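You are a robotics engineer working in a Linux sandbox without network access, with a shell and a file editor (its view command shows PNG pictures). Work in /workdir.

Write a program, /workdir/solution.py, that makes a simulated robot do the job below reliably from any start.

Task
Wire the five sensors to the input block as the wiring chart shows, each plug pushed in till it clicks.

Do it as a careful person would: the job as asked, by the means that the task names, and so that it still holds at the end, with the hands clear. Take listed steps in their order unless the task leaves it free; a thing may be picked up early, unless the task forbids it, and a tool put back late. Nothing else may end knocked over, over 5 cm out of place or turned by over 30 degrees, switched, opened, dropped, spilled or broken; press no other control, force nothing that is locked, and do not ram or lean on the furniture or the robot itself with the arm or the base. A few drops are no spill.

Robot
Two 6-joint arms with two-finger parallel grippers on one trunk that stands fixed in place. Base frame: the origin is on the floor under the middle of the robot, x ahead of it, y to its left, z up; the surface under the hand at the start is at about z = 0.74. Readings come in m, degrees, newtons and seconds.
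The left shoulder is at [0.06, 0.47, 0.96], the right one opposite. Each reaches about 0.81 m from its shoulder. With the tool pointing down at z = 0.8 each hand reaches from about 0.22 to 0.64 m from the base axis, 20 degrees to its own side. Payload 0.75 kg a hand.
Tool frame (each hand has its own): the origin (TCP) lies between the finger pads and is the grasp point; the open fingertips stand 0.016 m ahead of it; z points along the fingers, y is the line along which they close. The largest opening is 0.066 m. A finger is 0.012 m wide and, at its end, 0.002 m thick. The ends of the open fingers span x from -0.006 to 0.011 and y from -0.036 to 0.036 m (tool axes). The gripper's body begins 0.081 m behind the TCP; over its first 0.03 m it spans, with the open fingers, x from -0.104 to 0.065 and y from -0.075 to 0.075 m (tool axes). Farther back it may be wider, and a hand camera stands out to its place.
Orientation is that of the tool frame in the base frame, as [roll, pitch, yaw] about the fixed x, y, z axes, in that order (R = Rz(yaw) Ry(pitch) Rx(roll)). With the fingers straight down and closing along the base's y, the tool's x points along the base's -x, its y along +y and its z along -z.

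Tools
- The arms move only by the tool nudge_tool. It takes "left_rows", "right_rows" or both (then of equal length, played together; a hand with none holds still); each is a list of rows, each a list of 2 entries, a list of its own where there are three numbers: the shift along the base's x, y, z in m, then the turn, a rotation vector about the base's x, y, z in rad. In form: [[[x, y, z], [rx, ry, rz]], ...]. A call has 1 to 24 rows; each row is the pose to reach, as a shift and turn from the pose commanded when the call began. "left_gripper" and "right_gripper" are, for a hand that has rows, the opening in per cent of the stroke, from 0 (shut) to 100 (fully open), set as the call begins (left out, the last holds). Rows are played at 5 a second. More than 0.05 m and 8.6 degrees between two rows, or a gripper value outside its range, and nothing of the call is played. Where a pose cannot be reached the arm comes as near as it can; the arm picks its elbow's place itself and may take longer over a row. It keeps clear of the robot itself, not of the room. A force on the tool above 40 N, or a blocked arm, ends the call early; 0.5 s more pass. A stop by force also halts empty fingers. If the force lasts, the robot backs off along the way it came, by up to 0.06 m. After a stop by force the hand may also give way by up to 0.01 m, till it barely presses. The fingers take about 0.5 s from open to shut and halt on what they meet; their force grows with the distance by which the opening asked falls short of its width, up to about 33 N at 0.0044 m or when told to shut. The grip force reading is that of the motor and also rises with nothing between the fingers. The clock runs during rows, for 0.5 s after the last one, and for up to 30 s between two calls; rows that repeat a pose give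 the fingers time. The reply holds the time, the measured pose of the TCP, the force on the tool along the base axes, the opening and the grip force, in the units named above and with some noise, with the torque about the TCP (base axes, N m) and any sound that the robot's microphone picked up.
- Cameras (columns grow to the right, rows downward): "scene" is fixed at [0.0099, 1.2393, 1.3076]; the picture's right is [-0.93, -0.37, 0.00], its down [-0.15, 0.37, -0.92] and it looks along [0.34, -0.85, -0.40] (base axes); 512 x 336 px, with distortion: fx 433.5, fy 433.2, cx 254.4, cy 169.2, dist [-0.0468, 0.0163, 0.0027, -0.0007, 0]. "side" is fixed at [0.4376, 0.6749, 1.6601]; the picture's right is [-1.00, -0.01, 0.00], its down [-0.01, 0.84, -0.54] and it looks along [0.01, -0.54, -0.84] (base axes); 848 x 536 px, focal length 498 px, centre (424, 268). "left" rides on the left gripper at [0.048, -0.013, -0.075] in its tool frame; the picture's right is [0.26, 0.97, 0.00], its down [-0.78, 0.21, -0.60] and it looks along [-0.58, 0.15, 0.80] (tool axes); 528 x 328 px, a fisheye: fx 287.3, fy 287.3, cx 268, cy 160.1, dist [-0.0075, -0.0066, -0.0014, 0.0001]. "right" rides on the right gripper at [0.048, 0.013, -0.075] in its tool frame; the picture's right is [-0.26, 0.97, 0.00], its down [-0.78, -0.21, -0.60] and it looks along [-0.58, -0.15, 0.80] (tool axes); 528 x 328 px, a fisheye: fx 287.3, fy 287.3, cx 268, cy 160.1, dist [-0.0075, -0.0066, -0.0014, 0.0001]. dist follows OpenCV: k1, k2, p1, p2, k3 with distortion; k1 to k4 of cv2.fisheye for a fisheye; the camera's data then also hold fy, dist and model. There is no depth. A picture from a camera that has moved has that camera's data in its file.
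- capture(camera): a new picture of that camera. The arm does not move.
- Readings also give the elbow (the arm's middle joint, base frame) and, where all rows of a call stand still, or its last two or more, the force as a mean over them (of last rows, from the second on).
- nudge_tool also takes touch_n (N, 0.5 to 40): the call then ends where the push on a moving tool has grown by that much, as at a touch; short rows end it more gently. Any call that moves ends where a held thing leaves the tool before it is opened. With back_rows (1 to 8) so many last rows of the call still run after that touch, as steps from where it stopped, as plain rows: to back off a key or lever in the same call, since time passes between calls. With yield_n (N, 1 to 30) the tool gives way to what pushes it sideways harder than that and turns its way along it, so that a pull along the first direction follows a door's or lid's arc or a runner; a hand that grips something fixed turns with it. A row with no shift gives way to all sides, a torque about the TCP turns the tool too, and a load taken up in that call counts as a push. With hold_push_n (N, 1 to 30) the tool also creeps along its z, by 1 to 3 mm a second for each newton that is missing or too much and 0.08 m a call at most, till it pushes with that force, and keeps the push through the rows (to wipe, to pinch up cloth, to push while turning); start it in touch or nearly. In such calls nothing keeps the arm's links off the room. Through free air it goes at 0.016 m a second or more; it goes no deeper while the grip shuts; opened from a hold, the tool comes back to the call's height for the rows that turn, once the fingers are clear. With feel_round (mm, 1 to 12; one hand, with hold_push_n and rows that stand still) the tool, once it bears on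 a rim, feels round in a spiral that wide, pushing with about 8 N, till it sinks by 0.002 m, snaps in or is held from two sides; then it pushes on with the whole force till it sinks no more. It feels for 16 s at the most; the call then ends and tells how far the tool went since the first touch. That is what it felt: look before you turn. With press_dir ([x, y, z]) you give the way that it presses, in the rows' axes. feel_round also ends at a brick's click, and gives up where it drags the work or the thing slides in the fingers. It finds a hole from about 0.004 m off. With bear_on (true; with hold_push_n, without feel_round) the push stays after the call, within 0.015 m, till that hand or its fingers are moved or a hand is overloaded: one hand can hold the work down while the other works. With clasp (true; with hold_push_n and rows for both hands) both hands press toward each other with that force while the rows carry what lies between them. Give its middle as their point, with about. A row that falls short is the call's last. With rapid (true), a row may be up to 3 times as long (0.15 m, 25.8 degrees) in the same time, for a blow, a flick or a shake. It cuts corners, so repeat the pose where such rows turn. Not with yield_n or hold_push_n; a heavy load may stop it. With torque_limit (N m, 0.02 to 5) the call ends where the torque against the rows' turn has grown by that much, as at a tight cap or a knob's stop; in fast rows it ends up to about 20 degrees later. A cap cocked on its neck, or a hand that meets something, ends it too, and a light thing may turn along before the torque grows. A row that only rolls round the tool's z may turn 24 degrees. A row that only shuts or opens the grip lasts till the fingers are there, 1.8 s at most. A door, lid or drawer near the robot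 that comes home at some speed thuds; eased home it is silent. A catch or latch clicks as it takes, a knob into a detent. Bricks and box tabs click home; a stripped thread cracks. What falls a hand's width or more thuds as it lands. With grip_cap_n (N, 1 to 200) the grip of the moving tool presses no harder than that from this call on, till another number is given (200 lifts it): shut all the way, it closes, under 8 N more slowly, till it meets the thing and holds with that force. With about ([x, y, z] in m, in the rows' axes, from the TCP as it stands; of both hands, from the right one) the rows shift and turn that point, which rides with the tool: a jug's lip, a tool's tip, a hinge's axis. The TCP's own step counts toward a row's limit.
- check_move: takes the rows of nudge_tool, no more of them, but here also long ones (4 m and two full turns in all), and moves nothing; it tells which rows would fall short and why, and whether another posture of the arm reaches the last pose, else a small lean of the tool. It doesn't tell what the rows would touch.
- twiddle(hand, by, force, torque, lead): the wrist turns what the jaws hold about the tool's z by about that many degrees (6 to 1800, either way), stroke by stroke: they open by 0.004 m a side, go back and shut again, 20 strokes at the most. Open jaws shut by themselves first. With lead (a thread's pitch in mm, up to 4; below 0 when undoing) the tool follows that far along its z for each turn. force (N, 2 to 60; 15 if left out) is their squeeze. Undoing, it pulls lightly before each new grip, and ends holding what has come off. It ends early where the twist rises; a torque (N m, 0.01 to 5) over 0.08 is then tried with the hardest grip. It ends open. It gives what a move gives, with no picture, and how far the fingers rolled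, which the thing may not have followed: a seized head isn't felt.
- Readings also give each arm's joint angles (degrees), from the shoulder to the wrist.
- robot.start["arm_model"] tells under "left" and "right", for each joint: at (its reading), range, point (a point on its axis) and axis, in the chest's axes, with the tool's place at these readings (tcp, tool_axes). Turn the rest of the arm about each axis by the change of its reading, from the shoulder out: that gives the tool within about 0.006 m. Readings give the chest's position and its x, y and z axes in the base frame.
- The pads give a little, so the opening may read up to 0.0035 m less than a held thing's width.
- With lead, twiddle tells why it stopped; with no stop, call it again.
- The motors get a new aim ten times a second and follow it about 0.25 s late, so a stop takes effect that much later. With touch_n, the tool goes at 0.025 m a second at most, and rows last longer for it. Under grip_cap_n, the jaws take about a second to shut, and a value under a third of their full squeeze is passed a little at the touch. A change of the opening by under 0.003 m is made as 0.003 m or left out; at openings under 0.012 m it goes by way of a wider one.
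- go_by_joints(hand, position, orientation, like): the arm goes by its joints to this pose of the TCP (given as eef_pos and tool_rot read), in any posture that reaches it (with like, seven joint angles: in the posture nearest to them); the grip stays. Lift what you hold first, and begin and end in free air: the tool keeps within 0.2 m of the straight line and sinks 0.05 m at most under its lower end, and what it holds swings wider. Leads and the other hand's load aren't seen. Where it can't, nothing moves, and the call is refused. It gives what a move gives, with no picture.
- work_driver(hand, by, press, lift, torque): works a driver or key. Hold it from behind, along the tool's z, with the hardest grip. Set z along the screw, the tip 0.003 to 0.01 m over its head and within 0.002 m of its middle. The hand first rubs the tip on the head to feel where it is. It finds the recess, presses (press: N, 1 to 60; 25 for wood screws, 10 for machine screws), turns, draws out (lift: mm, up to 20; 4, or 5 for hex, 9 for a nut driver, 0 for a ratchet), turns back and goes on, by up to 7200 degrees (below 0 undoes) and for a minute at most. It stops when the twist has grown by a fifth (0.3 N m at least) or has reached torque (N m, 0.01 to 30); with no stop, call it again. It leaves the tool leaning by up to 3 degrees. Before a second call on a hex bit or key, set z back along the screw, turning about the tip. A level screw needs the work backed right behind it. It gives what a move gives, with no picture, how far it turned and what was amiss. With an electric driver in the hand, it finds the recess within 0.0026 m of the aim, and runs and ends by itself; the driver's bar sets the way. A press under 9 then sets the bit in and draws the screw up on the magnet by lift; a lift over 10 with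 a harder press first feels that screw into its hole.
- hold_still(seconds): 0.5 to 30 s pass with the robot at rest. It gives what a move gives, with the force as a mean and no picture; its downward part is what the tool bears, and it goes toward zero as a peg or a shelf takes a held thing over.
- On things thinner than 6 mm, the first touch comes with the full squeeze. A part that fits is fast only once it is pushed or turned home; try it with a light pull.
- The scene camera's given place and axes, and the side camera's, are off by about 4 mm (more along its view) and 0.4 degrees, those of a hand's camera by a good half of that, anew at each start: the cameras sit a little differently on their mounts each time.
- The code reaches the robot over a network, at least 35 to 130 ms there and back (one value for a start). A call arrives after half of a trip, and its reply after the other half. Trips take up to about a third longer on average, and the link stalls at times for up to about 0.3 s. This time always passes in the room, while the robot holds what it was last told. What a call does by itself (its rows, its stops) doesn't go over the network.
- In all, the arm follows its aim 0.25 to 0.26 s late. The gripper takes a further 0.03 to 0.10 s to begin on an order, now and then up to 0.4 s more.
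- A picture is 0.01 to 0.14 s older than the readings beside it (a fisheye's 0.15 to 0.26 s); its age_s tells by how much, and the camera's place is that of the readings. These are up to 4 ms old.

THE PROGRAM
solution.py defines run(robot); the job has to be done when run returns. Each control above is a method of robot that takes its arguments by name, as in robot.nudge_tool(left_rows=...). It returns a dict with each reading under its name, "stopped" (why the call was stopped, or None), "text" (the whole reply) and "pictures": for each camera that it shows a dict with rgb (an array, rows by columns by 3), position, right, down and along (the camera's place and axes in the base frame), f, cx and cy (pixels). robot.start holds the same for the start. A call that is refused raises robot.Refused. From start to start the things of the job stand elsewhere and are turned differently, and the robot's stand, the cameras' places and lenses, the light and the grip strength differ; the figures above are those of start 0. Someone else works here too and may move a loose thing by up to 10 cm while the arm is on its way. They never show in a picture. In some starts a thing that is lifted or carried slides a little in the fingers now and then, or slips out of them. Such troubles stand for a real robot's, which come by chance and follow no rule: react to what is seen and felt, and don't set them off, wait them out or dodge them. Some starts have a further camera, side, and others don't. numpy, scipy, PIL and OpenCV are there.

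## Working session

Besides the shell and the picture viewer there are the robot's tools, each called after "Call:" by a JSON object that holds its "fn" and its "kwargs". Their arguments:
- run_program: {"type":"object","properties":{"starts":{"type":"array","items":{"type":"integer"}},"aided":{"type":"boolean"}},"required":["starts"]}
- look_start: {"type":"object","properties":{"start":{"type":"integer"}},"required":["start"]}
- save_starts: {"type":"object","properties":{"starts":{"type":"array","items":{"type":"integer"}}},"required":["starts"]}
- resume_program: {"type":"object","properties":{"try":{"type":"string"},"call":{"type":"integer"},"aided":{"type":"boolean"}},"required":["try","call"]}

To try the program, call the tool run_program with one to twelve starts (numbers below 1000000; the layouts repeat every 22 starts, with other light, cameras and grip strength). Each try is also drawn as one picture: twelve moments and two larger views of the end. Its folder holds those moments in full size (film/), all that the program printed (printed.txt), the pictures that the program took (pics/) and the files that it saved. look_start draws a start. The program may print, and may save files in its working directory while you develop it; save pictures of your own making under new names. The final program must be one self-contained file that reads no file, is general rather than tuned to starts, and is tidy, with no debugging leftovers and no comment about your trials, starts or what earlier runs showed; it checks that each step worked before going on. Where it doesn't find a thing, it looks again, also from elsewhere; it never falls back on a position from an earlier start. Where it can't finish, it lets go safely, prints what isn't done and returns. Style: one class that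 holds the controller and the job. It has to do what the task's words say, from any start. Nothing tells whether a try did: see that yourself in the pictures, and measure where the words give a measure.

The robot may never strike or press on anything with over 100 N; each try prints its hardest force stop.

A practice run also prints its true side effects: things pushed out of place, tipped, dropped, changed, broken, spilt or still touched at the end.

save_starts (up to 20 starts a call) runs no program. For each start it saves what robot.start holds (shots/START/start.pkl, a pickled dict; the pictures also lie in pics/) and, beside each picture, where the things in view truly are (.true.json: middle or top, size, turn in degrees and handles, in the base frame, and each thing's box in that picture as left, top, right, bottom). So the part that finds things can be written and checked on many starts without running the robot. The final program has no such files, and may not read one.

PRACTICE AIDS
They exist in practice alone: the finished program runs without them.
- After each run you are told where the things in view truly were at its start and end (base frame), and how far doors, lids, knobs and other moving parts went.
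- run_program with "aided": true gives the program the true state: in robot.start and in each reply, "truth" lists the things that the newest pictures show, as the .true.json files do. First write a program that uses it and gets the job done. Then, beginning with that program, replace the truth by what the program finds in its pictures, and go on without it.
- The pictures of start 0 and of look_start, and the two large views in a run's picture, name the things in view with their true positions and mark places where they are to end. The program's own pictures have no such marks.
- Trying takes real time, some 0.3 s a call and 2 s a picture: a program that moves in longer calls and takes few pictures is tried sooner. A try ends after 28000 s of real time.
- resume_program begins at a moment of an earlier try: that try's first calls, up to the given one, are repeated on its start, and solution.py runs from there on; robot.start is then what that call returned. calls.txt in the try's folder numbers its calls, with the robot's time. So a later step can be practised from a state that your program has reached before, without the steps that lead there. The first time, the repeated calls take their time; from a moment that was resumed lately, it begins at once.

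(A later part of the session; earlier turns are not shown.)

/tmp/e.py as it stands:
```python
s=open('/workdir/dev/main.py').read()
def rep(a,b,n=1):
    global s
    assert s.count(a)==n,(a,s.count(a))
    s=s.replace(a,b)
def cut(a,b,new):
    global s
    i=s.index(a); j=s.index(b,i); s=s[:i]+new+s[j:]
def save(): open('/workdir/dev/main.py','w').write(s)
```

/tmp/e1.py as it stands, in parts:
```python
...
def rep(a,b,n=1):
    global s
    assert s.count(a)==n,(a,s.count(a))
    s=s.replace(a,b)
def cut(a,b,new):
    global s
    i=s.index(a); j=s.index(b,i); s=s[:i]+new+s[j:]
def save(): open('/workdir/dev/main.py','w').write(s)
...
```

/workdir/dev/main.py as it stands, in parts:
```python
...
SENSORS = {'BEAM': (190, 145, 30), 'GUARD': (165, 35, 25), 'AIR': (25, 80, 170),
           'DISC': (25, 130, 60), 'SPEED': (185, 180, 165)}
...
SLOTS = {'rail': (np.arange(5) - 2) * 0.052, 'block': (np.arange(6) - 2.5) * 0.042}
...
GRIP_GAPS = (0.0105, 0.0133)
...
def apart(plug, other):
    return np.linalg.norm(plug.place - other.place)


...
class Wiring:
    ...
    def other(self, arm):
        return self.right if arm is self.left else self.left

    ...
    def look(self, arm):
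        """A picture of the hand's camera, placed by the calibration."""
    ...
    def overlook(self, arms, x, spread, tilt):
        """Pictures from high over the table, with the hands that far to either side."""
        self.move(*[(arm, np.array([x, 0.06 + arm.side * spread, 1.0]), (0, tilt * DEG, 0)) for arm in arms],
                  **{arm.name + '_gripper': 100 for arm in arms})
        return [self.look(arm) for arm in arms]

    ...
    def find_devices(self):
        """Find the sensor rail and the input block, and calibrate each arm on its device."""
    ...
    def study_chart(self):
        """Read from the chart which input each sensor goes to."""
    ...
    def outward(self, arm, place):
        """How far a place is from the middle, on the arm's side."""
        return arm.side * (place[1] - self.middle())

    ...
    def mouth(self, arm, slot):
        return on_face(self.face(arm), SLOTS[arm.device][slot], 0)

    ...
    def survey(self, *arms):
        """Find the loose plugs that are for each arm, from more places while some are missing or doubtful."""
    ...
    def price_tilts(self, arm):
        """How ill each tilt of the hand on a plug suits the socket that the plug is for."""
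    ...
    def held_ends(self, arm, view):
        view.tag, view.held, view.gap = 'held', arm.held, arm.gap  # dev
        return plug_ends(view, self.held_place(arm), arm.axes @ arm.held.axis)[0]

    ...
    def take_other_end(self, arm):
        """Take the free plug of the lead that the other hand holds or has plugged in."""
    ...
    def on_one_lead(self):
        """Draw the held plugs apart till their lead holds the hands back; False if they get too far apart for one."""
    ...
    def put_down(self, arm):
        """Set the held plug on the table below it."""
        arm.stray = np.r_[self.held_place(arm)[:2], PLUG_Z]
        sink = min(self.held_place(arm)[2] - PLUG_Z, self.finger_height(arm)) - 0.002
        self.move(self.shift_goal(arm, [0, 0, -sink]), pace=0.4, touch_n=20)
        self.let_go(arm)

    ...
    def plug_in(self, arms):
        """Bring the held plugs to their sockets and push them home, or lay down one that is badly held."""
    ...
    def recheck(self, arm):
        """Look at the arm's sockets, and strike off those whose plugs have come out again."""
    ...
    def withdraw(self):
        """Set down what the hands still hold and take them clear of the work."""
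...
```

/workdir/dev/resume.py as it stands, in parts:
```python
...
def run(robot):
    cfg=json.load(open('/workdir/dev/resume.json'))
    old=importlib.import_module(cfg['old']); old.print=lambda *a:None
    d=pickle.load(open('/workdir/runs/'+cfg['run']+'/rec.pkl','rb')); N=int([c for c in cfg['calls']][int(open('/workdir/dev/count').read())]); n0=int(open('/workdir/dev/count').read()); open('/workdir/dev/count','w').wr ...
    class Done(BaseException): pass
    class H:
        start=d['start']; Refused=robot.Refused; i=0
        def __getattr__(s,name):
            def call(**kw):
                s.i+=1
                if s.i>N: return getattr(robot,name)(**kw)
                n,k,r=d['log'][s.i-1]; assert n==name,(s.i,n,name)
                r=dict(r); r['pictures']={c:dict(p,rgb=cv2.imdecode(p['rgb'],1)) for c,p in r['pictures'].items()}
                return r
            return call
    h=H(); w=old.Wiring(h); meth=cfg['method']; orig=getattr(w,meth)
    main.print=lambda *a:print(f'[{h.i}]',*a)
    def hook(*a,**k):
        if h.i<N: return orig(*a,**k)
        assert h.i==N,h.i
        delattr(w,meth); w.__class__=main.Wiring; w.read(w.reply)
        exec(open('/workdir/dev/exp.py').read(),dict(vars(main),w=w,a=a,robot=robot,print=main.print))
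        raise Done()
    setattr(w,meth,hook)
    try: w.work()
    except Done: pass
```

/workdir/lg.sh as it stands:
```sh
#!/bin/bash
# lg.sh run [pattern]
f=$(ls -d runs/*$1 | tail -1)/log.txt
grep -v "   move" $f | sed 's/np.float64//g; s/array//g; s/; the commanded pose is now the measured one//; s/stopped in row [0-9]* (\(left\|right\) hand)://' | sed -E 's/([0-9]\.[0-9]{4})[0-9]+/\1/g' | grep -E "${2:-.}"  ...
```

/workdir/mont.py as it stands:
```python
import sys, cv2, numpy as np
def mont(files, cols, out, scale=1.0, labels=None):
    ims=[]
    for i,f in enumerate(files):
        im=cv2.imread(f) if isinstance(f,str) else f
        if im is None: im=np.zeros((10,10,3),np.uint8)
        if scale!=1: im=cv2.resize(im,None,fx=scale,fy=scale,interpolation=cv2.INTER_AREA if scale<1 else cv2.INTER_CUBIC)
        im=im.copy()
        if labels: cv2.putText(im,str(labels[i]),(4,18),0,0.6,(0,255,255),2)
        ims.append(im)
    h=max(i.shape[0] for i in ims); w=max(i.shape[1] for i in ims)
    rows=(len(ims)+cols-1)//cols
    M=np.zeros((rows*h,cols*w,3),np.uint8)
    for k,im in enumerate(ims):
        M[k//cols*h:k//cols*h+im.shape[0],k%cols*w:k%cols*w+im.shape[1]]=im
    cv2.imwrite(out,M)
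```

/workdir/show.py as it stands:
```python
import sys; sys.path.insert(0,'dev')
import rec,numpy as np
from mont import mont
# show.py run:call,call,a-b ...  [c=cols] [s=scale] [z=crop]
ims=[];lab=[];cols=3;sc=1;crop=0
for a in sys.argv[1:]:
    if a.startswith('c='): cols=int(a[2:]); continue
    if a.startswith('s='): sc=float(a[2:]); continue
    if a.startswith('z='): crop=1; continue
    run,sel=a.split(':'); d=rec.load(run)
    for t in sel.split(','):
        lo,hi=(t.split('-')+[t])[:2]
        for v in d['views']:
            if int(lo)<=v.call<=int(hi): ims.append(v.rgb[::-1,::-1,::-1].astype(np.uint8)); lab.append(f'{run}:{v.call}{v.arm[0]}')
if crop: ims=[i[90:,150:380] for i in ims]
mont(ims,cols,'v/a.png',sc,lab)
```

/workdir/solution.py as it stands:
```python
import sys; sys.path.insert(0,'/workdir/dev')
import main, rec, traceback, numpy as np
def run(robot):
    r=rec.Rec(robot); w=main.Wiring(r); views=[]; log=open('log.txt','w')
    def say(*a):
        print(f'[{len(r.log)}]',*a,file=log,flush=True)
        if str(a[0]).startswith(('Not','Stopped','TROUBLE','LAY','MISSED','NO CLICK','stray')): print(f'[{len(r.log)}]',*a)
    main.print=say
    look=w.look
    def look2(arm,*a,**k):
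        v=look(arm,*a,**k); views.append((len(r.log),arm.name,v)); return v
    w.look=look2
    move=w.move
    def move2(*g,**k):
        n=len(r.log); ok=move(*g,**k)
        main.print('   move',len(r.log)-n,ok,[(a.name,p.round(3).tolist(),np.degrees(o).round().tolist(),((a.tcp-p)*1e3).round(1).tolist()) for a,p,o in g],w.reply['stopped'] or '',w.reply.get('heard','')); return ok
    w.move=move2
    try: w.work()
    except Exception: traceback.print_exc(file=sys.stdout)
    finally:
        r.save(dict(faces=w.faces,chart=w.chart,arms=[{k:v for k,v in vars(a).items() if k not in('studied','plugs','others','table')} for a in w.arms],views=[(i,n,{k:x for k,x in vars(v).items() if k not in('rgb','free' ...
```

```bash
cd /workdir && ./lg.sh 031_start313 "pick|place|firm|try|LAY|stray|lowest|====|stretch" | sed -n 1,45p; ./lg.sh 023_start205 "pick|place|firm|try|LAY|stray|lowest|====" | sed -n 1,70p
```

```text
[35] ===== AIR 1
[45] pick right (([ 0.4421, -0.2526,  0.747 ]), -99, (0.93)) (0.0, (1.47), (([-99.,  10.,  18.]), 0.019, (0.0)))
[51]   lowest -0.0003 gap 0.0118 [-5. -4.  2.]
[52]   place [-1.5 -0.  13.7] ends [-1.3 -1.9]
[72] pick left (([0.3707, 0.3535, 0.747 ]), 94, (0.94)) (0.0, (0.0), (([94., 10.,  0.]), (0.024), (0.0)))
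[78]   lowest 0.0004 gap 0.0125 [-5.  2.  6.]
[79]   place [ 0.4  1.4 10.9] ends [-0. -0.]
[82] stretch 0.6746 0.0255 [ 4. -8. -2.] [ 4. 10. -4.] 
[88] firm left [-2.   0.8] 0.0118
[89] firm right [0. 0.] 0.0118
[102] try left [0. 0.] [ 0.4 -1.2 28.5] stuck 0.0095 29
[104] LAY DOWN left [0.29  0.35  0.765]
[115] stray left [0.29  0.351 0.747] [0.293 0.36  0.747]
[117] pick left (([0.2943, 0.3599, 0.747 ]), 68, (0.93)) (0.0, (0.0), (([68., 10.,  0.]), (0.024), (0.0)))
[123]   lowest 0.0006 gap 0.0118 [0. 2. 7.]
[124]   place [ 0.1 -0.6 10.8] ends [-0.8  2.5]
[127] stretch 0.662 0.0036 [ 3. -3. -5.] [ 4.  5. -4.] 
[128] stretch 0.6798 0.0421 [  4. -20.  -3.] [ 4. 21. -3.] 
[134] firm left [-0.3 -0.3] 0.0118
[135] firm right [0. 0.] 0.0118
[143] try left [0. 0.] [ 0.5 -0.6 27.8] rim 0.025 14
[146] firm left [-0.3 -0.5] 0.0118
[154] try left [-0.8  0.8] [-1.4  1.3 28.1] rim 0.0244 14
[157] firm left [-0.5 -0.5] 0.0118
[165] try left [1. 1.] [ 0.9  0.4 28.5] rim 0.0247 14
[168] firm left [-0.5 -0.5] 0.0118
[176] try left [-1.5 -1. ] [-0.3 -1.8 25.9] rim 0.0241 14
[179] firm left [-0.5 -0.5] 0.0118
[179] LAY DOWN left [0.335 0.41  0.765]
[190] stray left [0.333 0.41  0.747] [0.336 0.421 0.747]
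[192] pick left (([0.3363, 0.4196, 0.747 ]), 77, (0.94)) (0.0, (0.0), (([77., 10.,  0.]), (0.024), (0.0)))
[198]   lowest 0.0004 gap 0.0125 [-7.  2. 18.]
[199]   place [ 0.5 -2.5 10.8] ends [0.7 0.7]
[202] stretch 0.6632 0.0033 [ 6. -3. -3.] [ 3.  5. -4.] 
[203] stretch 0.6807 0.0425 [  6. -17.  -4.] [ 4. 19. -3.] 
[209] firm left [-0.3  0. ] 0.0125
[210] firm right [-0.  0.] 0.0118
[220] try left [-1.  0.] [-0.3  0.1 27.7] click 0.015 17
[231] try right [0. 0.] [-0.6 -0.3 28.9] click 0.0143 14
[233] ===== BEAM 2
[251] pick right (([ 0.3837, -0.2899,  0.747 ]), -60, (0.95)) (0.0, (0.0), (([-60.,  10.,   0.]), (0.024), (0.0)))
[257]   lowest 0.0004 gap 0.0118 [-3. -2.  3.]
[258]   place [-0.2 -3.2 10.8] ends [ 0.2 -0.5]
[355] pick left (([0.4606, 0.1918, 0.747 ]), -98, (0.73)) (inf, inf, False)
[383] pick left (([0.4607, 0.1914, 0.747 ]), -97, (0.71)) ((2.97), (7.43), (([-97., -10.,  24.]), 0.019, (0.0)))
[35] ===== AIR 1
[45] pick right (([ 0.4803, -0.169 ,  0.747 ]), -90, (0.82)) ((0.4), (0.04), (([-90.,  10.,   0.]), 0.024, (0.038)))
[55]   lowest 0.0001 gap 0.0125 [-8. -6.  2.]
[56]   place [-0.9  0.8 10.7] ends [ 0.2 -1. ]
[65] pick left (([0.4628, 0.4747, 0.747 ]), 88, (0.93)) (0.0, (1.47), (([ 88.,  10., -18.]), 0.019, (0.0)))
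[71]   lowest 0.001 gap 0.0117 [-8. -0.  7.]
[72]   place [-0.4  1.7 14.3] ends [-0.2 -1.2]
[80] firm left [-0.2 -0.2] 0.0117
[81] firm right [0.  0.3] 0.0125
[90] try left [0. 0.] [-0.5  0.1 27.3] click 0.0157 14
[102] try right [0. 0.] [-0.3  0.4 27.8] stuck 0.0171 22
[104] LAY DOWN right [ 0.382 -0.187  0.765]
[116] stray right [ 0.493 -0.002  0.747] [ 0.492 -0.001  0.747]
[119] pick right (([ 4.949e-01, -3.000e-04,  7.470e-01]), 22, (0.82)) ((0.5), (0.0), (([22., 17.,  0.]), (0.021), (0.0)))
[125]   lowest 0.0005 gap 0.0117 [-8. -8.  3.]
[126]   place [-6.5 -2.2 13.9] ends [-3.2 -0.1]
[133] firm right [-0.1  0.2] 0.0117
[143] try right [0. 0.] [-0.1 -1.  28.6] stuck 0.0198 22
[145] LAY DOWN right [ 0.382 -0.187  0.765]
[156] stray right [ 0.382 -0.187  0.747] [ 0.38  -0.192  0.747]
[158] pick right (([ 0.3795, -0.1916,  0.747 ]), -102, (0.92)) (0.0, (0.0), (([-102.,   17.,    0.]), (0.024), (0.0)))
[164]   lowest 0.0005 gap 0.0117 [-3. -4.  6.]
[165]   place [-0.6  1.  11.7] ends [-1.   0.7]
[171] firm right [0.  0.3] 0.0117
[181] try right [0. 0.] [-0.   0.8 28.1] stuck 0.0186 22
[183] LAY DOWN right [ 0.412 -0.187  0.765]
[194] stray right [ 0.412 -0.187  0.747] [ 0.413 -0.191  0.747]
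[196] pick right (([ 0.4131, -0.1909,  0.747 ]), -72, (0.92)) (0.0, (0.0), (([-72.,  17.,   0.]), (0.024), (0.0)))
[202]   lowest 0.0001 gap 0.0117 [-0.  1.  6.]
[203]   place [ 0.4 -1.  11.3] ends [-1.2  1.3]
[209] firm right [0. 0.] 0.0117
[219] try right [0. 0.] [ 0.4  0.5 27.9] stuck 0.0194 22
[221] LAY DOWN right [ 0.382 -0.187  0.765]
[232] stray right [ 0.381 -0.187  0.747] [ 0.383 -0.19   0.747]
[234] pick right (([ 0.3832, -0.1894,  0.747 ]), -77, (0.92)) (0.0, (0.0), (([-77.,  17.,   0.]), (0.024), (0.0)))
[240]   lowest 0.0 gap 0.0117 [0. 2. 7.]
[241]   place [ 0.1 -1.1 11.4] ends [-0.5 -0.2]
[247] firm right [-0.2  0.1] 0.0117
[257] try right [0. 0.] [-0.9  0.6 27.5] stuck 0.0189 22
[259] LAY DOWN right [ 0.412 -0.187  0.765]
[270] stray right [ 0.413 -0.187  0.747] [ 0.415 -0.189  0.747]
[272] pick right (([ 0.4145, -0.1892,  0.747 ]), -69, (0.93)) (0.0, (0.0), (([-69.,  17.,   0.]), (0.024), (0.0)))
[278]   lowest 0.0001 gap 0.0117 [-4. -3.  6.]
[279]   place [-0.5 -1.1 11.8] ends [-1.   1.5]
[285] firm right [-0.3 -0. ] 0.0117
[295] try right [0. 0.] [-0.4 -0.1 28.3] rim 0.0237 22
[298] firm right [-0.5 -0.2] 0.0117
[308] try right [1.2 0.5] [ 0.5  1.3 28.4] rim 0.0235 22
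[311] firm right [-1. -0.] 0.0117
[321] try right [ 1.  -1.2] [ 0.2 -1.  27.8] rim 0.0222 22
[324] firm right [-0.3 -0.8] 0.0117
[334] try right [-2.   0.5] [-2.2  0.4 28.2] rim 0.0237 22
[337] firm right [-0.5 -0.5] 0.0117
[337] LAY DOWN right [ 0.382 -0.187  0.765]
[348] stray right [ 0.382 -0.187  0.747] [ 0.386 -0.19   0.747]
[350] pick right (([ 0.3856, -0.1899,  0.747 ]), -77, (0.92)) (0.0, (0.0), (([-77.,  17.,   0.]), (0.024), (0.0)))
[356]   lowest 0.0002 gap 0.0117 [-0. -0.  7.]
[357]   place [-0.7 -0.1 11.7] ends [-0.5  0.7]
[363] firm right [-0.2  0. ] 0.0117
[373] try right [1.2 0. ] [ 1.7 -1.  28.6] stuck 0.0192 22
[375] LAY DOWN right [ 0.412 -0.187  0.765]
[386] stray right [ 0.411 -0.186  0.747] [ 0.414 -0.186  0.747]
[388] pick right (([ 0.4135, -0.186 ,  0.747 ]), -68, (0.93)) (0.0, (0.0), (([-68.,  17.,   0.]), (0.024), (0.0)))
[394]   lowest -0.0 gap 0.0117 [ 0.  2. 10.]
[395]   place [-0.4 -0.2 11.5] ends [-0.5  2.2]
[401] firm right [0. 0.] 0.0117
[409] try right [1.2 0. ] [ 1.3  0.  27.3] rim 0.0245 14
[412] firm right [0. 0.] 0.0117
[422] try right [-1.  -1.5] [-1.  -2.5 28.3] stuck 0.0201 22
[424] LAY DOWN right [ 0.382 -0.187  0.765]
```

```bash
cd /workdir && python3 show.py 031_start313:79,88,117,124,134,199,209 023_start205:158,165,171,241,247,279,285,395 c=5 z=1 s=1.4
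```

```text
(no output)
```

View /workdir/v/a.png

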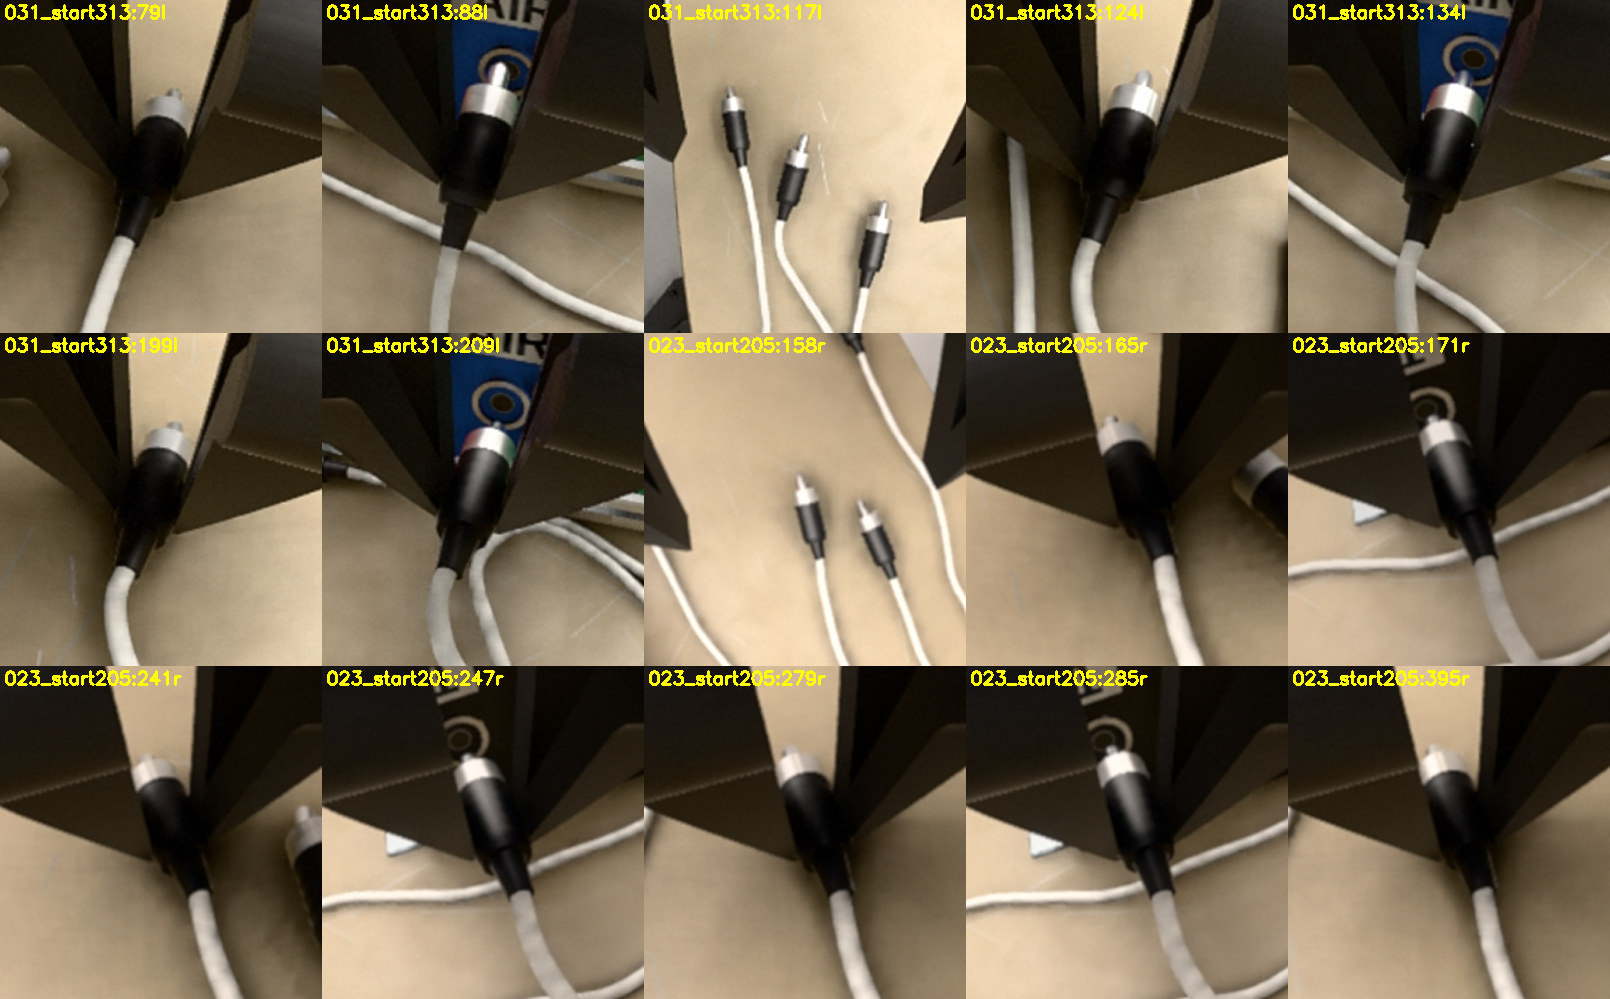

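```bash
cd /workdir && cat /tmp/e.py - > /tmp/e1.py <<'EOF'
rep("""        for arm in self.arms:
            plugs = [(SLOTS""","""        for arm in [arm for arm in self.arms if arm.device in self.faces]:
            plugs = [(SLOTS""")
cut("        arms, views = self.arms, pictures[-1]","            found = [arm","""        arms = self.arms
        for pose in (None, (0.13, 25), (0.33, 25), (0.25, 38), (0.42, 15), (0.2, 10)):
            views = self.overlook(arms, 0.3, *pose) if pose else pictures[-1]
""")
rep("""                return
            views = self.overlook(arms, 0.3, spread, tilt)
""","""                return
""")
rep("""        arm.held.place += np.clip(front - rear - 0.0005, 0, 0.003) * up
""","""        arm.held.place += np.interp(front - rear, [0.0006, 0.0014, 0.004], [0, 0.003, 0.008]) * up
""")
cut('''        """Whether the plug still sits in the fingers as it was taken;''',"    def finger_height",'''        """Whether the plug has neither slid nor tipped in the fingers; a lead may hide one of its ends."""
        ends = self.held_ends(arm, self.look(arm))
        slide = ends - arm.held.ends
        tipped = min(ends[1] - ends[0], slide[1] - slide[0]) > 0.0009
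        print('firm', arm.name, (slide * 1e3).round(1), arm.gap, (ends * 1e3).round(1), 'TIPPED' * bool(tipped))  # dev
        return GRIP_GAPS[0] < arm.gap < GRIP_GAPS[1] and np.abs(slide).min() < 0.0009 and not tipped

''')
rep('''        """Take a plug of any loose lead."""
        self.left.stray = self.right.stray = None
        self.survey(*self.arms)
        offers = [(arm, plug) for arm in self.arms for plug in arm.plugs]
''','''        """Take a plug of any loose lead, but none on a side where the free end of a half wired lead lies."""
        self.survey(*self.arms)
        offers = [(arm, plug) for arm in self.arms for plug in arm.plugs
                  if len(arm.filled) >= len(self.other(arm).filled)]
        self.left.stray = self.right.stray = None
''')
rep("""        plug, across = arm.plugs[0] if len(arm.plugs) == 1 == len(SENSORS) - len(arm.filled) else None, 0
""","""        plug, across = arm.plugs[0] if len(arm.plugs) == 1 and self.one_lead_left() else None, 0
""")
rep("""    def take_first_end(self):""","""    def one_lead_left(self):
        return all(len(arm.filled) == len(SENSORS) - 1 for arm in self.arms)

    def take_first_end(self):""")
rep("elif len(busy) == 1 or len(self.left.filled) == len(SENSORS) - 1 or self.on_one_lead():","elif len(busy) == 1 or self.one_lead_left() or self.on_one_lead():")
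rep("""            return plan.hindrance + plan.price + 15 * (1 - bare.mean()) + 3 * self.outward(arm, place)
""","""            crowding = sum(100 * max(0, 0.045 - apart(spot, plug)) for plug in arm.others)
            return plan.hindrance + plan.price + crowding + 15 * (1 - bare.mean()) + 3 * self.outward(arm, place)
""")
rep("""                arm.filled.remove(slot)
                arm.stray, arm.others = self.mouth(arm, slot), []
""","""                arm.filled.remove(slot)
""")
cut("    def wire(self, sensor, socket):","    def withdraw",'''    def advance(self, busy):
        """Take the next step with a lead, as follows from what the hands hold that still have a plug to put in."""
        empty = [arm for arm in busy if not arm.held]
        if len(empty) == 2:
            self.take_first_end()
        elif empty:
            self.take_other_end(*empty)
        elif len(busy) == 1 or self.one_lead_left() or self.on_one_lead():
            self.plug_in(busy)
        else:
            for arm in busy:
                self.put_down(arm)
            raise RuntimeError('the hands held plugs of two different leads')

    def wire(self, sensor, socket):
        """Connect a sensor and an input with one lead, or put that off till the other leads are out of the way."""
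        self.left.slot, self.right.slot, self.missed = sensor, socket, []
        for arm in self.arms:
            arm.stray, arm.others = self.mouth(arm, arm.slot), []
        for _ in range(20):
            busy = [arm for arm in self.arms if arm.slot not in arm.filled]
            if not busy:
                return
            try:
                for arm in busy:
                    self.price_tilts(arm)
                self.advance(busy)
            except RuntimeError as error:
                print('TROUBLE', error)  # dev
                print(f'Trying again: {error}.')
            except LookupError as error:
                import traceback; traceback.print_exc()  # dev
                print('TROUBLE', error)  # dev
                print(f'Putting a lead off: {error}.')
                break
        self.withdraw()

''')
rep("""            raise RuntimeError(f'a socket of the {arm.device} is out of reach')""","""            raise LookupError(f'no way to a socket of the {arm.device} was found')""")
save()
EOF
python3 /tmp/e1.py; diff dev/main_v11.py dev/main.py | head -150; cat dev/exp.py | head -30; cat dev/resume.json
```

```text
744,745c744,746
<         arms, views = self.arms, pictures[-1]
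<         for spread, tilt in ((0.33, 25), (0.13, 25), (0.25, 38), (0.42, 15), (0.2, 20), (0.3, 10)):
---
>         arms = self.arms
>         for pose in (None, (0.13, 25), (0.33, 25), (0.25, 38), (0.42, 15), (0.2, 10)):
>             views = self.overlook(arms, 0.3, *pose) if pose else pictures[-1]
756d756
<             views = self.overlook(arms, 0.3, spread, tilt)
806c806
<         for arm in self.arms:
---
>         for arm in [arm for arm in self.arms if arm.device in self.faces]:
944c944
<             raise RuntimeError(f'a socket of the {arm.device} is out of reach')
---
>             raise LookupError(f'no way to a socket of the {arm.device} was found')
984c984
<         arm.held.place += np.clip(front - rear - 0.0005, 0, 0.003) * up
---
>         arm.held.place += np.interp(front - rear, [0.0006, 0.0014, 0.004], [0, 0.003, 0.008]) * up
988,991c988,993
<         """Whether the plug still sits in the fingers as it was taken; a lead may hide one of its ends."""
<         slide = self.held_ends(arm, self.look(arm)) - arm.held.ends
<         print('firm', arm.name, (slide * 1e3).round(1), arm.gap)  # dev
<         return GRIP_GAPS[0] < arm.gap < GRIP_GAPS[1] and np.abs(slide).min() < 0.0009
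---
>         """Whether the plug has neither slid nor tipped in the fingers; a lead may hide one of its ends."""
>         ends = self.held_ends(arm, self.look(arm))
>         slide = ends - arm.held.ends
>         tipped = min(ends[1] - ends[0], slide[1] - slide[0]) > 0.0009
>         print('firm', arm.name, (slide * 1e3).round(1), arm.gap, (ends * 1e3).round(1), 'TIPPED' * bool(tipped))  # dev
>         return GRIP_GAPS[0] < arm.gap < GRIP_GAPS[1] and np.abs(slide).min() < 0.0009 and not tipped
1059a1062,1064
>     def one_lead_left(self):
>         return all(len(arm.filled) == len(SENSORS) - 1 for arm in self.arms)
> 
1061,1062c1066
<         """Take a plug of any loose lead."""
<         self.left.stray = self.right.stray = None
---
>         """Take a plug of any loose lead, but none on a side where the free end of a half wired lead lies."""
1064c1068,1070
<         offers = [(arm, plug) for arm in self.arms for plug in arm.plugs]
---
>         offers = [(arm, plug) for arm in self.arms for plug in arm.plugs
>                   if len(arm.filled) >= len(self.other(arm).filled)]
>         self.left.stray = self.right.stray = None
1083c1089
<         plug, across = arm.plugs[0] if len(arm.plugs) == 1 == len(SENSORS) - len(arm.filled) else None, 0
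---
>         plug, across = arm.plugs[0] if len(arm.plugs) == 1 and self.one_lead_left() else None, 0
1179c1185,1186
<             return plan.hindrance + plan.price + 15 * (1 - bare.mean()) + 3 * self.outward(arm, place)
---
>             crowding = sum(100 * max(0, 0.045 - apart(spot, plug)) for plug in arm.others)
>             return plan.hindrance + plan.price + crowding + 15 * (1 - bare.mean()) + 3 * self.outward(arm, place)
1352d1358
<                 arm.stray, arm.others = self.mouth(arm, slot), []
1356a1363,1376
>     def advance(self, busy):
>         """Take the next step with a lead, as follows from what the hands hold that still have a plug to put in."""
>         empty = [arm for arm in busy if not arm.held]
>         if len(empty) == 2:
>             self.take_first_end()
>         elif empty:
>             self.take_other_end(*empty)
>         elif len(busy) == 1 or self.one_lead_left() or self.on_one_lead():
>             self.plug_in(busy)
>         else:
>             for arm in busy:
>                 self.put_down(arm)
>             raise RuntimeError('the hands held plugs of two different leads')
> 
1358c1378
<         """Connect a sensor and an input with one lead; the next step follows from what the hands hold."""
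---
>         """Connect a sensor and an input with one lead, or put that off till the other leads are out of the way."""
1360c1380,1381
<         trouble = 'the lead could not be taken and plugged in'
---
>         for arm in self.arms:
>             arm.stray, arm.others = self.mouth(arm, arm.slot), []
1363d1383
<             empty = [arm for arm in busy if not arm.held]
1366,1367d1385
<             for arm in busy:
<                 self.price_tilts(arm)
1369,1378c1387,1389
<                 if len(empty) == 2:
<                     self.take_first_end()
<                 elif empty:
<                     self.take_other_end(*empty)
<                 elif len(busy) == 1 or len(self.left.filled) == len(SENSORS) - 1 or self.on_one_lead():
<                     self.plug_in(busy)
<                 else:
<                     for arm in busy:
<                         self.put_down(arm)
<                     raise RuntimeError('the hands held plugs of two different leads')
---
>                 for arm in busy:
>                     self.price_tilts(arm)
>                 self.advance(busy)
1380d1390
<                 trouble = error
1383c1393,1398
<         raise RuntimeError(trouble)
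---
>             except LookupError as error:
>                 import traceback; traceback.print_exc()  # dev
>                 print('TROUBLE', error)  # dev
>                 print(f'Putting a lead off: {error}.')
>                 break
>         self.withdraw()
arm=w.right
def T(tag):
    r=robot.capture(camera=arm.name); t=r.get('truth') or []
    m=w.mouth(arm,arm.slot)
    for x in t:
        if 'plug' in x['name'] and np.linalg.norm(np.array(x['centre'])-m)<0.04: print('   TRUTH',tag,x['centre'],x.get('tilt'),x.get('foot_top_z'),x['yaw'])
note=w.note
def note2(arm,step,*more):
    note(arm,step,*more); T(step)
w.note=note2
T('first')
w.grip(arm,0.02); T('open')
arm.held.place=TIP-[0,0,0.007]+0.021*arm.held.axis
w.move(w.socket_goal(arm,0.03),pace=0.3); T('back')
w.grip(arm,0.008); T('closed'); print(arm.gap)
r=w.push(arm); T('after')
w.let_go(arm); T('end')
{"old":"main_v9","run":"031_start314","calls":[241],"method":"move"}
```

```bash
cd /workdir && cat /tmp/e.py - > /tmp/e1.py <<'EOF'
cut("    def work(self):","        except Exception as error:",'''    def wire_all(self, inputs):
        """Wire the leads in the order of the inputs, so that no seated plug is in the way of the leaning hand."""
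        seated = lambda: sum(len(arm.filled) for arm in self.arms)
        for _ in range(4):
            before = seated()
            for sensor in np.argsort(inputs):
                print('=====', list(SENSORS)[sensor], inputs[sensor] + 1)  # dev
                self.wire(sensor, inputs[sensor])
            if seated() == before:
                return
            for arm in self.arms:
                self.recheck(arm)

    def work(self):
        inputs = [None] * len(SENSORS)
        try:
            self.find_devices()
            inputs = self.study_chart()
            self.wire_all(inputs)
''')
save()
EOF
python3 /tmp/e1.py; tail -40 dev/main.py
cat > dev/exp.py <<'EOF'
w.wire_all(np.array([1,3,0,5,2]))
w.withdraw()
print([arm.filled for arm in w.arms])
EOF
python3 - <<'EOF'
import json
json.dump({"old":"main_v11","run":"038_start333","calls":[111],"method":"find_stray"},open('/workdir/dev/resume.json','w'))
EOF
echo 0 > dev/count; sed -i "s/main.print=lambda \*a:print(f'\[{h.i}\]',\*a)/main.print=lambda *a:print(f'[{h.i}]',*a) if not str(a[0]).startswith(tuple(cfg.get('mute',['@']))) else None/" dev/resume.py; grep -n "main.print" dev/resume.py
python3 - <<'EOF'
import json
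json.dump({"old":"main_v11","run":"038_start333","calls":[111],"method":"find_stray","mute":["push","  ","firm","recheck","survey"]},open('/workdir/dev/resume.json','w'))
EOF
cp dev/resume.py solution.py; sed -n 108,114p runs/038_start333/calls.txt | cut -c1-120
```

```text
        """Set down what the hands still hold and take them clear of the work."""
        for arm in self.arms:
            with suppress(RuntimeError, self.robot.Refused):
                if arm.held:
                    self.put_down(arm)
        for arm in self.arms:
            with suppress(RuntimeError, self.robot.Refused):
                if len(self.faces) == 2:
                    self.travel(self.rest(arm), STROKE)

    def wire_all(self, inputs):
        """Wire the leads in the order of the inputs, so that no seated plug is in the way of the leaning hand."""
        seated = lambda: sum(len(arm.filled) for arm in self.arms)
        for _ in range(4):
            before = seated()
            for sensor in np.argsort(inputs):
                print('=====', list(SENSORS)[sensor], inputs[sensor] + 1)  # dev
                self.wire(sensor, inputs[sensor])
            if seated() == before:
                return
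            for arm in self.arms:
                self.recheck(arm)

    def work(self):
        inputs = [None] * len(SENSORS)
        try:
            self.find_devices()
            inputs = self.study_chart()
            self.wire_all(inputs)
        except Exception as error:
            import traceback; traceback.print_exc()  # dev
            print(f'Stopped: {error}.')
        self.withdraw()
        for sensor, name in enumerate(SENSORS):
            if sensor not in self.left.filled or inputs[sensor] not in self.right.filled:
                print(f'Not wired: {name}.')


def run(robot):
    Wiring(robot).work()
19:    main.print=lambda *a:print(f'[{h.i}]',*a) if not str(a[0]).startswith(tuple(cfg.get('mute',['@']))) else None
24:        exec(open('/workdir/dev/exp.py').read(),dict(vars(main),w=w,a=a,robot=robot,print=main.print))
108 166.2 s nudge_tool
109 167.6 s nudge_tool
110 168.6 s nudge_tool
111 170.2 s nudge_tool
112 171.4 s nudge_tool
113 173.8 s nudge_tool
114 173.8 s capture
```

Call:
{"fn": "resume_program", "kwargs": {"try": "038_start333", "call": 111, "aided": false}}

```text
start 333: the program ran to its end; ended at 742 s after 375 calls; force stops 2, the hardest at 40 N; side effects: none; picture: runs/039_start333/film.png
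truly, at the start (base frame, m): sensor lead middle [0.348, -0.031, 0.743]; sensor plug middle [0.339, 0.303, 0.747], turned 1.0 degrees; sensor plug middle [0.357, -0.366, 0.747], turned -177.0 degrees; sensor lead middle [0.386, 0.053, 0.743]; sensor plug middle [0.394, 0.387, 0.746], turned -178.0 degrees; sensor plug middle [0.386, -0.28, 0.746], turned 5.0 degrees; sensor lead middle [0.374, -0.032, 0.743]; sensor plug middle [0.374, 0.3, 0.747], turned -177.0 degrees; sensor plug middle [0.412, -0.361, 0.747], turned -175.0 degrees; sensor lead middle [0.463, -0.071, 0.743]; sensor plug middle [0.476, 0.264, 0.747], turned -3.0 degrees; sensor plug middle [0.449, -0.405, 0.747], turned 178.0 degrees; sensor lead middle [0.508, -0.01, 0.743]; sensor plug middle [0.532, 0.324, 0.747], turned 177.0 degrees; sensor plug middle [0.485, -0.344, 0.747], turned 176.0 degrees
truly, at the end (base frame, m): sensor lead middle [0.403, -0.072, 0.757]; sensor plug middle [0.55, 0.091, 0.79], turned -40.0 degrees; sensor plug middle [0.55, -0.234, 0.79], turned -129.0 degrees; sensor lead middle [0.443, -0.094, 0.761]; sensor plug middle [0.55, 0.143, 0.79], turned 90.0 degrees; sensor plug middle [0.55, -0.36, 0.79], turned 90.0 degrees; sensor lead middle [0.444, -0.018, 0.761]; sensor plug middle [0.55, 0.246, 0.79], turned -50.0 degrees; sensor plug middle [0.548, -0.275, 0.79], turned -129.0 degrees; sensor lead middle [0.442, 0.051, 0.756]; sensor plug middle [0.55, 0.299, 0.79], turned -66.0 degrees; sensor plug middle [0.55, -0.192, 0.79], turned 98.0 degrees; sensor lead middle [0.428, -0.02, 0.759]; sensor plug middle [0.55, 0.195, 0.789], turned 87.0 degrees; sensor plug middle [0.55, -0.15, 0.79], turned -90.0 degrees
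ry left [0.2 0. ] [-0.4  0.7 28.4] click 0.0166 14
[204] try right [0. 0.] [ 0.4  0.8 28.1] click 0.0141 14
[206] ===== SPEED 3
[224] pick left (array([0.3316, 0.2967, 0.747 ]), 91, np.float64(0.91)) (0.0, np.float64(0.0), (array([91., 10.,  0.]), np.float64(0.024), np.float64(0.0)))
[237] tug [(np.float64(0.0043), np.float64(0.678))]
[242] tug [(np.float64(0.0307), np.float64(0.656))]
[244] pick right (array([ 0.3396, -0.3048,  0.747 ]), -88, np.float64(0.93)) (0.0, np.float64(0.0), (array([-88.,  10.,   0.]), np.float64(0.024), np.float64(0.0)))
[254] stretch 0.6673 0.0281 [  6. -10.  -4.] [ 5. 11. -3.] 
[270] try left [0.  0.2] [ 0.1 -1.1 27.4] click 0.0156 14
[284] try right [0.2 0.2] [ 1.6 -0.4 28.3] click 0.0122 23
[286] ===== GUARD 4
[296] pick left (array([0.3665, 0.2958, 0.747 ]), 90, np.float64(0.92)) (0.0, np.float64(0.0), (array([90., 10.,  0.]), np.float64(0.02225), np.float64(0.0)))
[311] tug [(np.float64(0.0228), np.float64(0.655))]
[313] pick right (array([ 0.398 , -0.3295,  0.747 ]), -78, np.float64(0.94)) (0.24, np.float64(0.0), (array([-78.,  10.,   0.]), np.float64(0.0215), np.float64(0.0)))
[323] stretch 0.6634 0.0276 [  5. -12.  -4.] [ 5.  9. -4.] 
[341] try left [0. 0.] [ 0.9  0.2 28. ] click 0.0163 20
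[356] try right [0.5 0. ] [ 0.3 -0.1 28.4] click 0.0164 26
[358] ===== DISC 6
[368] pick left (array([0.3872, 0.3802, 0.747 ]), 91, np.float64(0.92)) (0.0, np.float64(0.0), (array([91., 10.,  0.]), np.float64(0.024), np.float64(0.0)))
[381] tug [(np.float64(0.0251), np.float64(0.656))]
[383] pick right (array([ 0.381 , -0.2504,  0.747 ]), -94, np.float64(0.92)) (0.0, np.float64(0.0), (array([-94.,  10.,   0.]), np.float64(0.02375), np.float64(0.0)))
[393] stretch 0.6651 0.0304 [  7. -10.  -4.] [ 5. 12. -3.] 
[409] try left [0.2 0. ] [ 0.8  0.1 28.2] click 0.016 14
[423] try right [0.5 0. ] [ 1.2 -0.2 28.2] click 0.0156 23
[439] ===== AIR 1
[443] stray right [ 0.552 -0.139  0.79 ] [ 0.351 -0.348  0.747]
[445] pick right (array([ 0.3505, -0.3484,  0.747 ]), -144, np.float64(0.94)) (0.0, np.float64(0.0), (array([-144.,   10.,    0.]), np.float64(0.024), np.float64(0.0)))
[468] try right [0.5 0. ] [ 0.2  0.4 27.3] click 0.0138 14
[470] ===== BEAM 2
[470] ===== SPEED 3
[470] ===== GUARD 4
[470] ===== DISC 6
[484] ===== AIR 1
[484] ===== BEAM 2
[484] ===== SPEED 3
[484] ===== GUARD 4
[484] ===== DISC 6
[486] [[np.int64(2), np.int64(0), np.int64(4), np.int64(1), np.int64(3)], [np.int64(1), np.int64(2), np.int64(3), np.int64(5), np.int64(0)]]
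```

```bash
cd /workdir && ./lg.sh 038_start331 "====|push right|try" 200 | sed -n '/SPEED/,/GUARD/p;/DISC/,$p'; ./lg.sh 038_start334 "====|push right|try" 200 | sed -n '/SPEED/,/GUARD/p'; ./lg.sh 039_start333 2>/dev/null | head -2; grep -n "\[35[0-6]\]" runs/039_start333/printed.txt | head
```

```text
[179] ===== SPEED 3
[244] try left [0.2 0. ] [ 2.2 -0.3 29.5] click 0.0152 23
[247] push right 2 0.033   [-33.7  -0.    0.2] [ 0.  -0.1 -0.2] [-6. -7.  1.]
[248] push right 2 0.0305   [-31.5   0.5   0.1] [ 0.  -0.1 -0.2] [-7. -8.  1.]
[249] push right 2 0.028   [-28.8  -0.2  -0.3] [ 0.1 -0.1 -0.1] [-6. -8.  1.]
[250] push right 2 0   [-23.7   0.8   0.4] [-0.   0.1  0.2] [-7. -6.  1.] [0. 0. 0.] [ 1. -2. -0.]
[251] push right 2 5   [-20.7  -0.2   0.2] [0.1 0.4 0.2] [-6. -2.  0.] [5. 0. 0.] [-1. -6.  0.]
[252] push right 2 10   [-19.9  -0.5  -0.1] [ 0.3  0.1 -0.2] [-18. -10.  -1.] [10.  0.  0.] [12.  1.  2.]
[253] push right 2 14   [-19.   -0.5  -0.2] [ 0.2  0.2 -0.2] [-22.  -8.   1.] [14.  0.  0.] [15. -0. -1.]
[254] push right 2 17   [-18.8  -0.7  -0.3] [ 0.2  0.2 -0.2] [-24.  -8.   2.] [17.  0.  0.] [17.  0. -1.]
[255] push right 2 20   [-18.4  -1.2  -0.3] [ 0.3  0.2 -0.3] [-26.  -7.   0.] [20.  0.  0.] [19. -1.  0.]
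[256] push right 2 23   [-17.8  -1.6  -0.4] [ 0.3  0.3 -0.3] [-29.  -8.   3.] [23.  0.  0.] [22.  0. -2.]
[257] push right 2 26   [-17.   -1.1  -0.5] [-0.1  0.4 -0.3] [-30.  -8.   0.] [26.  4.  0.] [24.  0.  0.]
[258] push right 2 29  the force on the tool passed   [-15.7   0.8  -0.3] [-0.2  0.5 -0.2] [2. 3. 0.] [29.  7.  0.] [ -9. -11.   0.]
[259] push right 2 10   [-15.5  -0.1  -0.4] [ 0.2  0.3 -0.1] [-14.  -4.   2.] [10.  0.  0.] [ 7. -5. -2.]
[260] push right 2 20   [-15.4  -0.9  -0.9] [ 0.2  0.3 -0.1] [-22.  -5.  -1.] [20.  0.  0.] [16. -3.  2.]
[261] push right 2 34  the force on the tool passed   [-13.7   0.7  -0.5] [0.  0.6 0.2] [3. 3. 0.] [34. 15.  0.] [ -9. -11.   0.]
[262] push right 2 10  snap [-13.6  -0.2  -0.8] [0.2 0.4 0. ] [-21. -13.  -0.] [10.  0.  0.] [15.  5.  1.]
[263] push right 2 12   [-13.3  -0.2  -0.9] [ 0.   0.2 -0.2] [-18.  -7.   4.] [12.  0.  0.] [12. -2. -3.]
[264] try right [0.2 0. ] [ 0.1 -0.3 28.8] click 0.0137 10
[266] ===== GUARD 4
[332] ===== DISC 6
[457] try left [0.5 0. ] [ 1.9 -0.4 28. ] click 0.0159 20
[460] push right 5 0.033   [-34.1  -0.3  -0.6] [0.1 0.1 0.1] [-5. -4.  2.]
[461] push right 5 0.0305   [-32.2   0.5   0.2] [0.1 0.2 0.2] [-6. -4.  1.]
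[462] push right 5 0.028   [-28.4   0.2   0.1] [ 0.1 -0.1 -0.2] [-5. -4.  1.]
[463] push right 5 0   [-22.7  -0.1  -0.5] [ 0.3 -0.2 -0.3] [-6. -4.  1.] [0. 0. 0.] [ 0.  1. -0.]
[464] push right 5 5   [-21.5  -0.3  -0.4] [ 0.  -0.1 -0.3] [-8. -1.  0.] [5. 0. 0.] [ 2. -3.  0.]
[465] push right 5 10   [-20.8  -0.8  -0.6] [ 0.3 -0.1 -0.3] [-14.  -3.   0.] [10.  0.  0.] [ 9. -1.  1.]
[466] push right 5 14   [-19.4  -1.   -0.8] [ 0.1  0.  -0.4] [-19.  -4.  -1.] [14.  0.  0.] [13.  1.  2.]
[467] push right 5 17  snap [-16.   -1.   -0.5] [ 0.2  0.1 -0.6] [-23.  -5.   1.] [17.  0.  0.] [18.  2.  0.]
[468] push right 5 12   [-15.8  -0.7  -0.5] [-0.  -0.2 -0.6] [-21.  -5.   3.] [12.  0.  0.] [16.  2. -2.]
[469] try right [0. 0.] [-0.3  0.1 28.4] click 0.0159 17
[170] ===== SPEED 3
[226] try left [0.2 0. ] [ 0.3 -0.2 27.9] click 0.0158 20
[229] push right 2 0.033   [-34.2   0.7   0.6] [-0.1 -0.3  0.2] [-7. -6.  1.]
[230] push right 2 0.0305   [-31.8  -0.2  -0.1] [ 0.  0. -0.] [-4. -2.  2.]
[231] push right 2 0.028   [-29.2  -0.3  -0.4] [-0.1  0.1  0.2] [-7. -6.  2.]
[232] push right 2 0   [-22.9   0.4  -0.6] [-0.1 -0.2 -0.3] [-9. -8.  2.] [0. 0. 0.] [ 2.  2. -0.]
[233] push right 2 5   [-21.4  -0.4  -0.3] [-0.  -0.2 -0.2] [-14.  -6.   2.] [ 5. -0.  0.] [ 6.  0. -0.]
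[234] push right 2 10   [-19.7  -0.7  -0.5] [ 0.1 -0.3 -0.5] [-21.  -9.   3.] [10. -0.  0.] [14.  3. -1.]
[235] push right 2 14   [-18.9  -0.7  -0.1] [ 0.  -0.3 -0.5] [-18.  -2.   3.] [14. -0.  0.] [11. -4. -1.]
[236] push right 2 17   [-18.   -0.9  -0.5] [ 0.  -0.4 -0.6] [-25.  -6.   1.] [17. -0.  0.] [18.  0.  1.]
[237] push right 2 20  snap [-15.5  -1.3  -0.5] [ 0.2 -0.1 -0.6] [-26.  -7.  -1.] [20. -0.  0.] [19.  1.  2.]
[238] push right 2 12   [-15.4  -0.8  -0.5] [-0.1 -0.3 -0.7] [-22.  -8.   4.] [12. -0.  0.] [14.  2. -2.]
[239] try right [ 0.  -0.2] [ 0.4 -0.4 29.2] click 0.0155 20
[241] ===== GUARD 4
36:[356] try right [0.5 0. ] [ 0.3 -0.1 28.4] click 0.0164 26
```

```bash
cd /workdir && cat > solution.py <<'EOF'
def run(robot):
    r=robot.capture(camera='scene')
    for x in r.get('truth') or []:
        if 'plug' in x['name'] and x['centre'][2]>0.78: print({k:v for k,v in x.items() if k not in('name','box','size')})
EOF
tail -3 runs/038_start334/calls.txt; ./lg.sh 038_start334 "====|try|LIFT|SNAG|tug|pick" 160 | sed -n '/GUARD/,$p'
```

```text
379 562.0 s nudge_tool
380 563.2 s nudge_tool
381 564.4 s nudge_tool
[241] ===== GUARD 4
[251] pick right (([ 0.3446, -0.2105,  0.747 ]), -89, (0.94)) (0.0, (0.0), (([-89.,  10.,   0.]), (0.024), (0.0)))
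[264] tug [((0.0264), (0.668))]
[266] pick left (([0.3432, 0.4292, 0.747 ]), 94, (0.92)) (0.0, (0.0), (([94., 10.,  0.]), (0.024), (0.0)))
[295] try left [0.2 0. ] [-0.1 -0.8 28.6] click 0.0148 23
[306] try right [ 0.2 -0.2] [ 1.1  0.1 29.1] click 0.0151 14
[308] ===== DISC 6
[318] pick right (([ 0.287 , -0.2498,  0.747 ]), -91, (0.93)) (0.0, (0.0), (([-91.,  10.,   0.]), (0.024), (0.0)))
[328] pick left (([0.3085, 0.418 , 0.747 ]), 89, (0.93)) (0.0, (0.0), (([89., 10.,  0.]), (0.024), (0.0)))
[352] try left [ 0.2 -0.2] [ 0.4 -0.9 27.9] click 0.0148 14
[363] try right [ 0.2 -0.2] [-0.7 -0.8 29.1] click 0.0154 14
```

Call:
{"fn": "resume_program", "kwargs": {"try": "038_start334", "call": 238, "aided": true}}

```text
start 334: the program ran to its end; ended at 354 s after 1 calls; force stops 0; side effects: sw lead3 b is still touched; picture: runs/040_start334/film.png
truly, at the start (base frame, m): sensor lead middle [0.298, 0.085, 0.743]; sensor plug middle [0.299, 0.42, 0.747], turned 0.0 degrees; sensor plug middle [0.297, -0.249, 0.747], turned -179.0 degrees; sensor lead middle [0.343, 0.125, 0.743]; sensor plug middle [0.334, 0.46, 0.747], turned -178.0 degrees; sensor plug middle [0.354, -0.21, 0.747], turned -178.0 degrees; sensor lead middle [0.461, -0.033, 0.743]; sensor plug middle [0.476, 0.302, 0.747], turned 180.0 degrees; sensor plug middle [0.444, -0.367, 0.747], turned 177.0 degrees; sensor lead middle [0.397, 0.101, 0.744]; sensor plug middle [0.407, 0.43, 0.746], turned 2.0 degrees; sensor plug middle [0.436, -0.226, 0.748], turned -161.0 degrees; sensor lead middle [0.417, 0.035, 0.743]; sensor plug middle [0.442, 0.368, 0.746], turned 176.0 degrees; sensor plug middle [0.396, -0.296, 0.746], turned -16.0 degrees
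truly, at the end (base frame, m): sensor lead middle [0.298, 0.085, 0.743]; sensor plug middle [0.3, 0.42, 0.747], turned 0.0 degrees; sensor plug middle [0.297, -0.249, 0.747], turned 180.0 degrees; sensor lead middle [0.341, 0.125, 0.743]; sensor plug middle [0.334, 0.458, 0.747], turned 180.0 degrees; sensor plug middle [0.354, -0.21, 0.747], turned -178.0 degrees; sensor lead middle [0.346, 0.126, 0.759]; sensor plug middle [0.5, 0.295, 0.789], turned 86.0 degrees; sensor plug middle [0.5, -0.05, 0.79], turned 79.0 degrees; sensor lead middle [0.378, 0.093, 0.763]; sensor plug middle [0.5, 0.191, 0.79], turned -90.0 degrees; sensor plug middle [0.498, -0.134, 0.791], turned -89.0 degrees; sensor lead middle [0.401, 0.132, 0.76]; sensor plug middle [0.5, 0.399, 0.79], turned 90.0 degrees; sensor plug middle [0.5, -0.092, 0.79], turned 90.0 degrees; wiring chart middle [0.708, 0.177, 0.873], turned -81.0 degrees
{'centre': [0.5, 0.295, 0.789], 'yaw': 86.0, 'tilt': 91, 'foot_top_z': [0.78, 0.799]}
{'centre': [0.5, -0.05, 0.79], 'yaw': 79.0, 'tilt': 90, 'foot_top_z': [0.783, 0.798]}
{'centre': [0.5, 0.191, 0.79], 'yaw': -90.0, 'tilt': 91, 'foot_top_z': [0.78, 0.799]}
{'centre': [0.498, -0.134, 0.791], 'yaw': -89.0, 'tilt': 88, 'foot_top_z': [0.781, 0.801]}
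{'centre': [0.5, 0.399, 0.79], 'yaw': 90.0, 'tilt': 91, 'foot_top_z': [0.78, 0.799]}
{'centre': [0.5, -0.092, 0.79], 'yaw': 90.0, 'tilt': 90, 'foot_top_z': [0.781, 0.799]}
```

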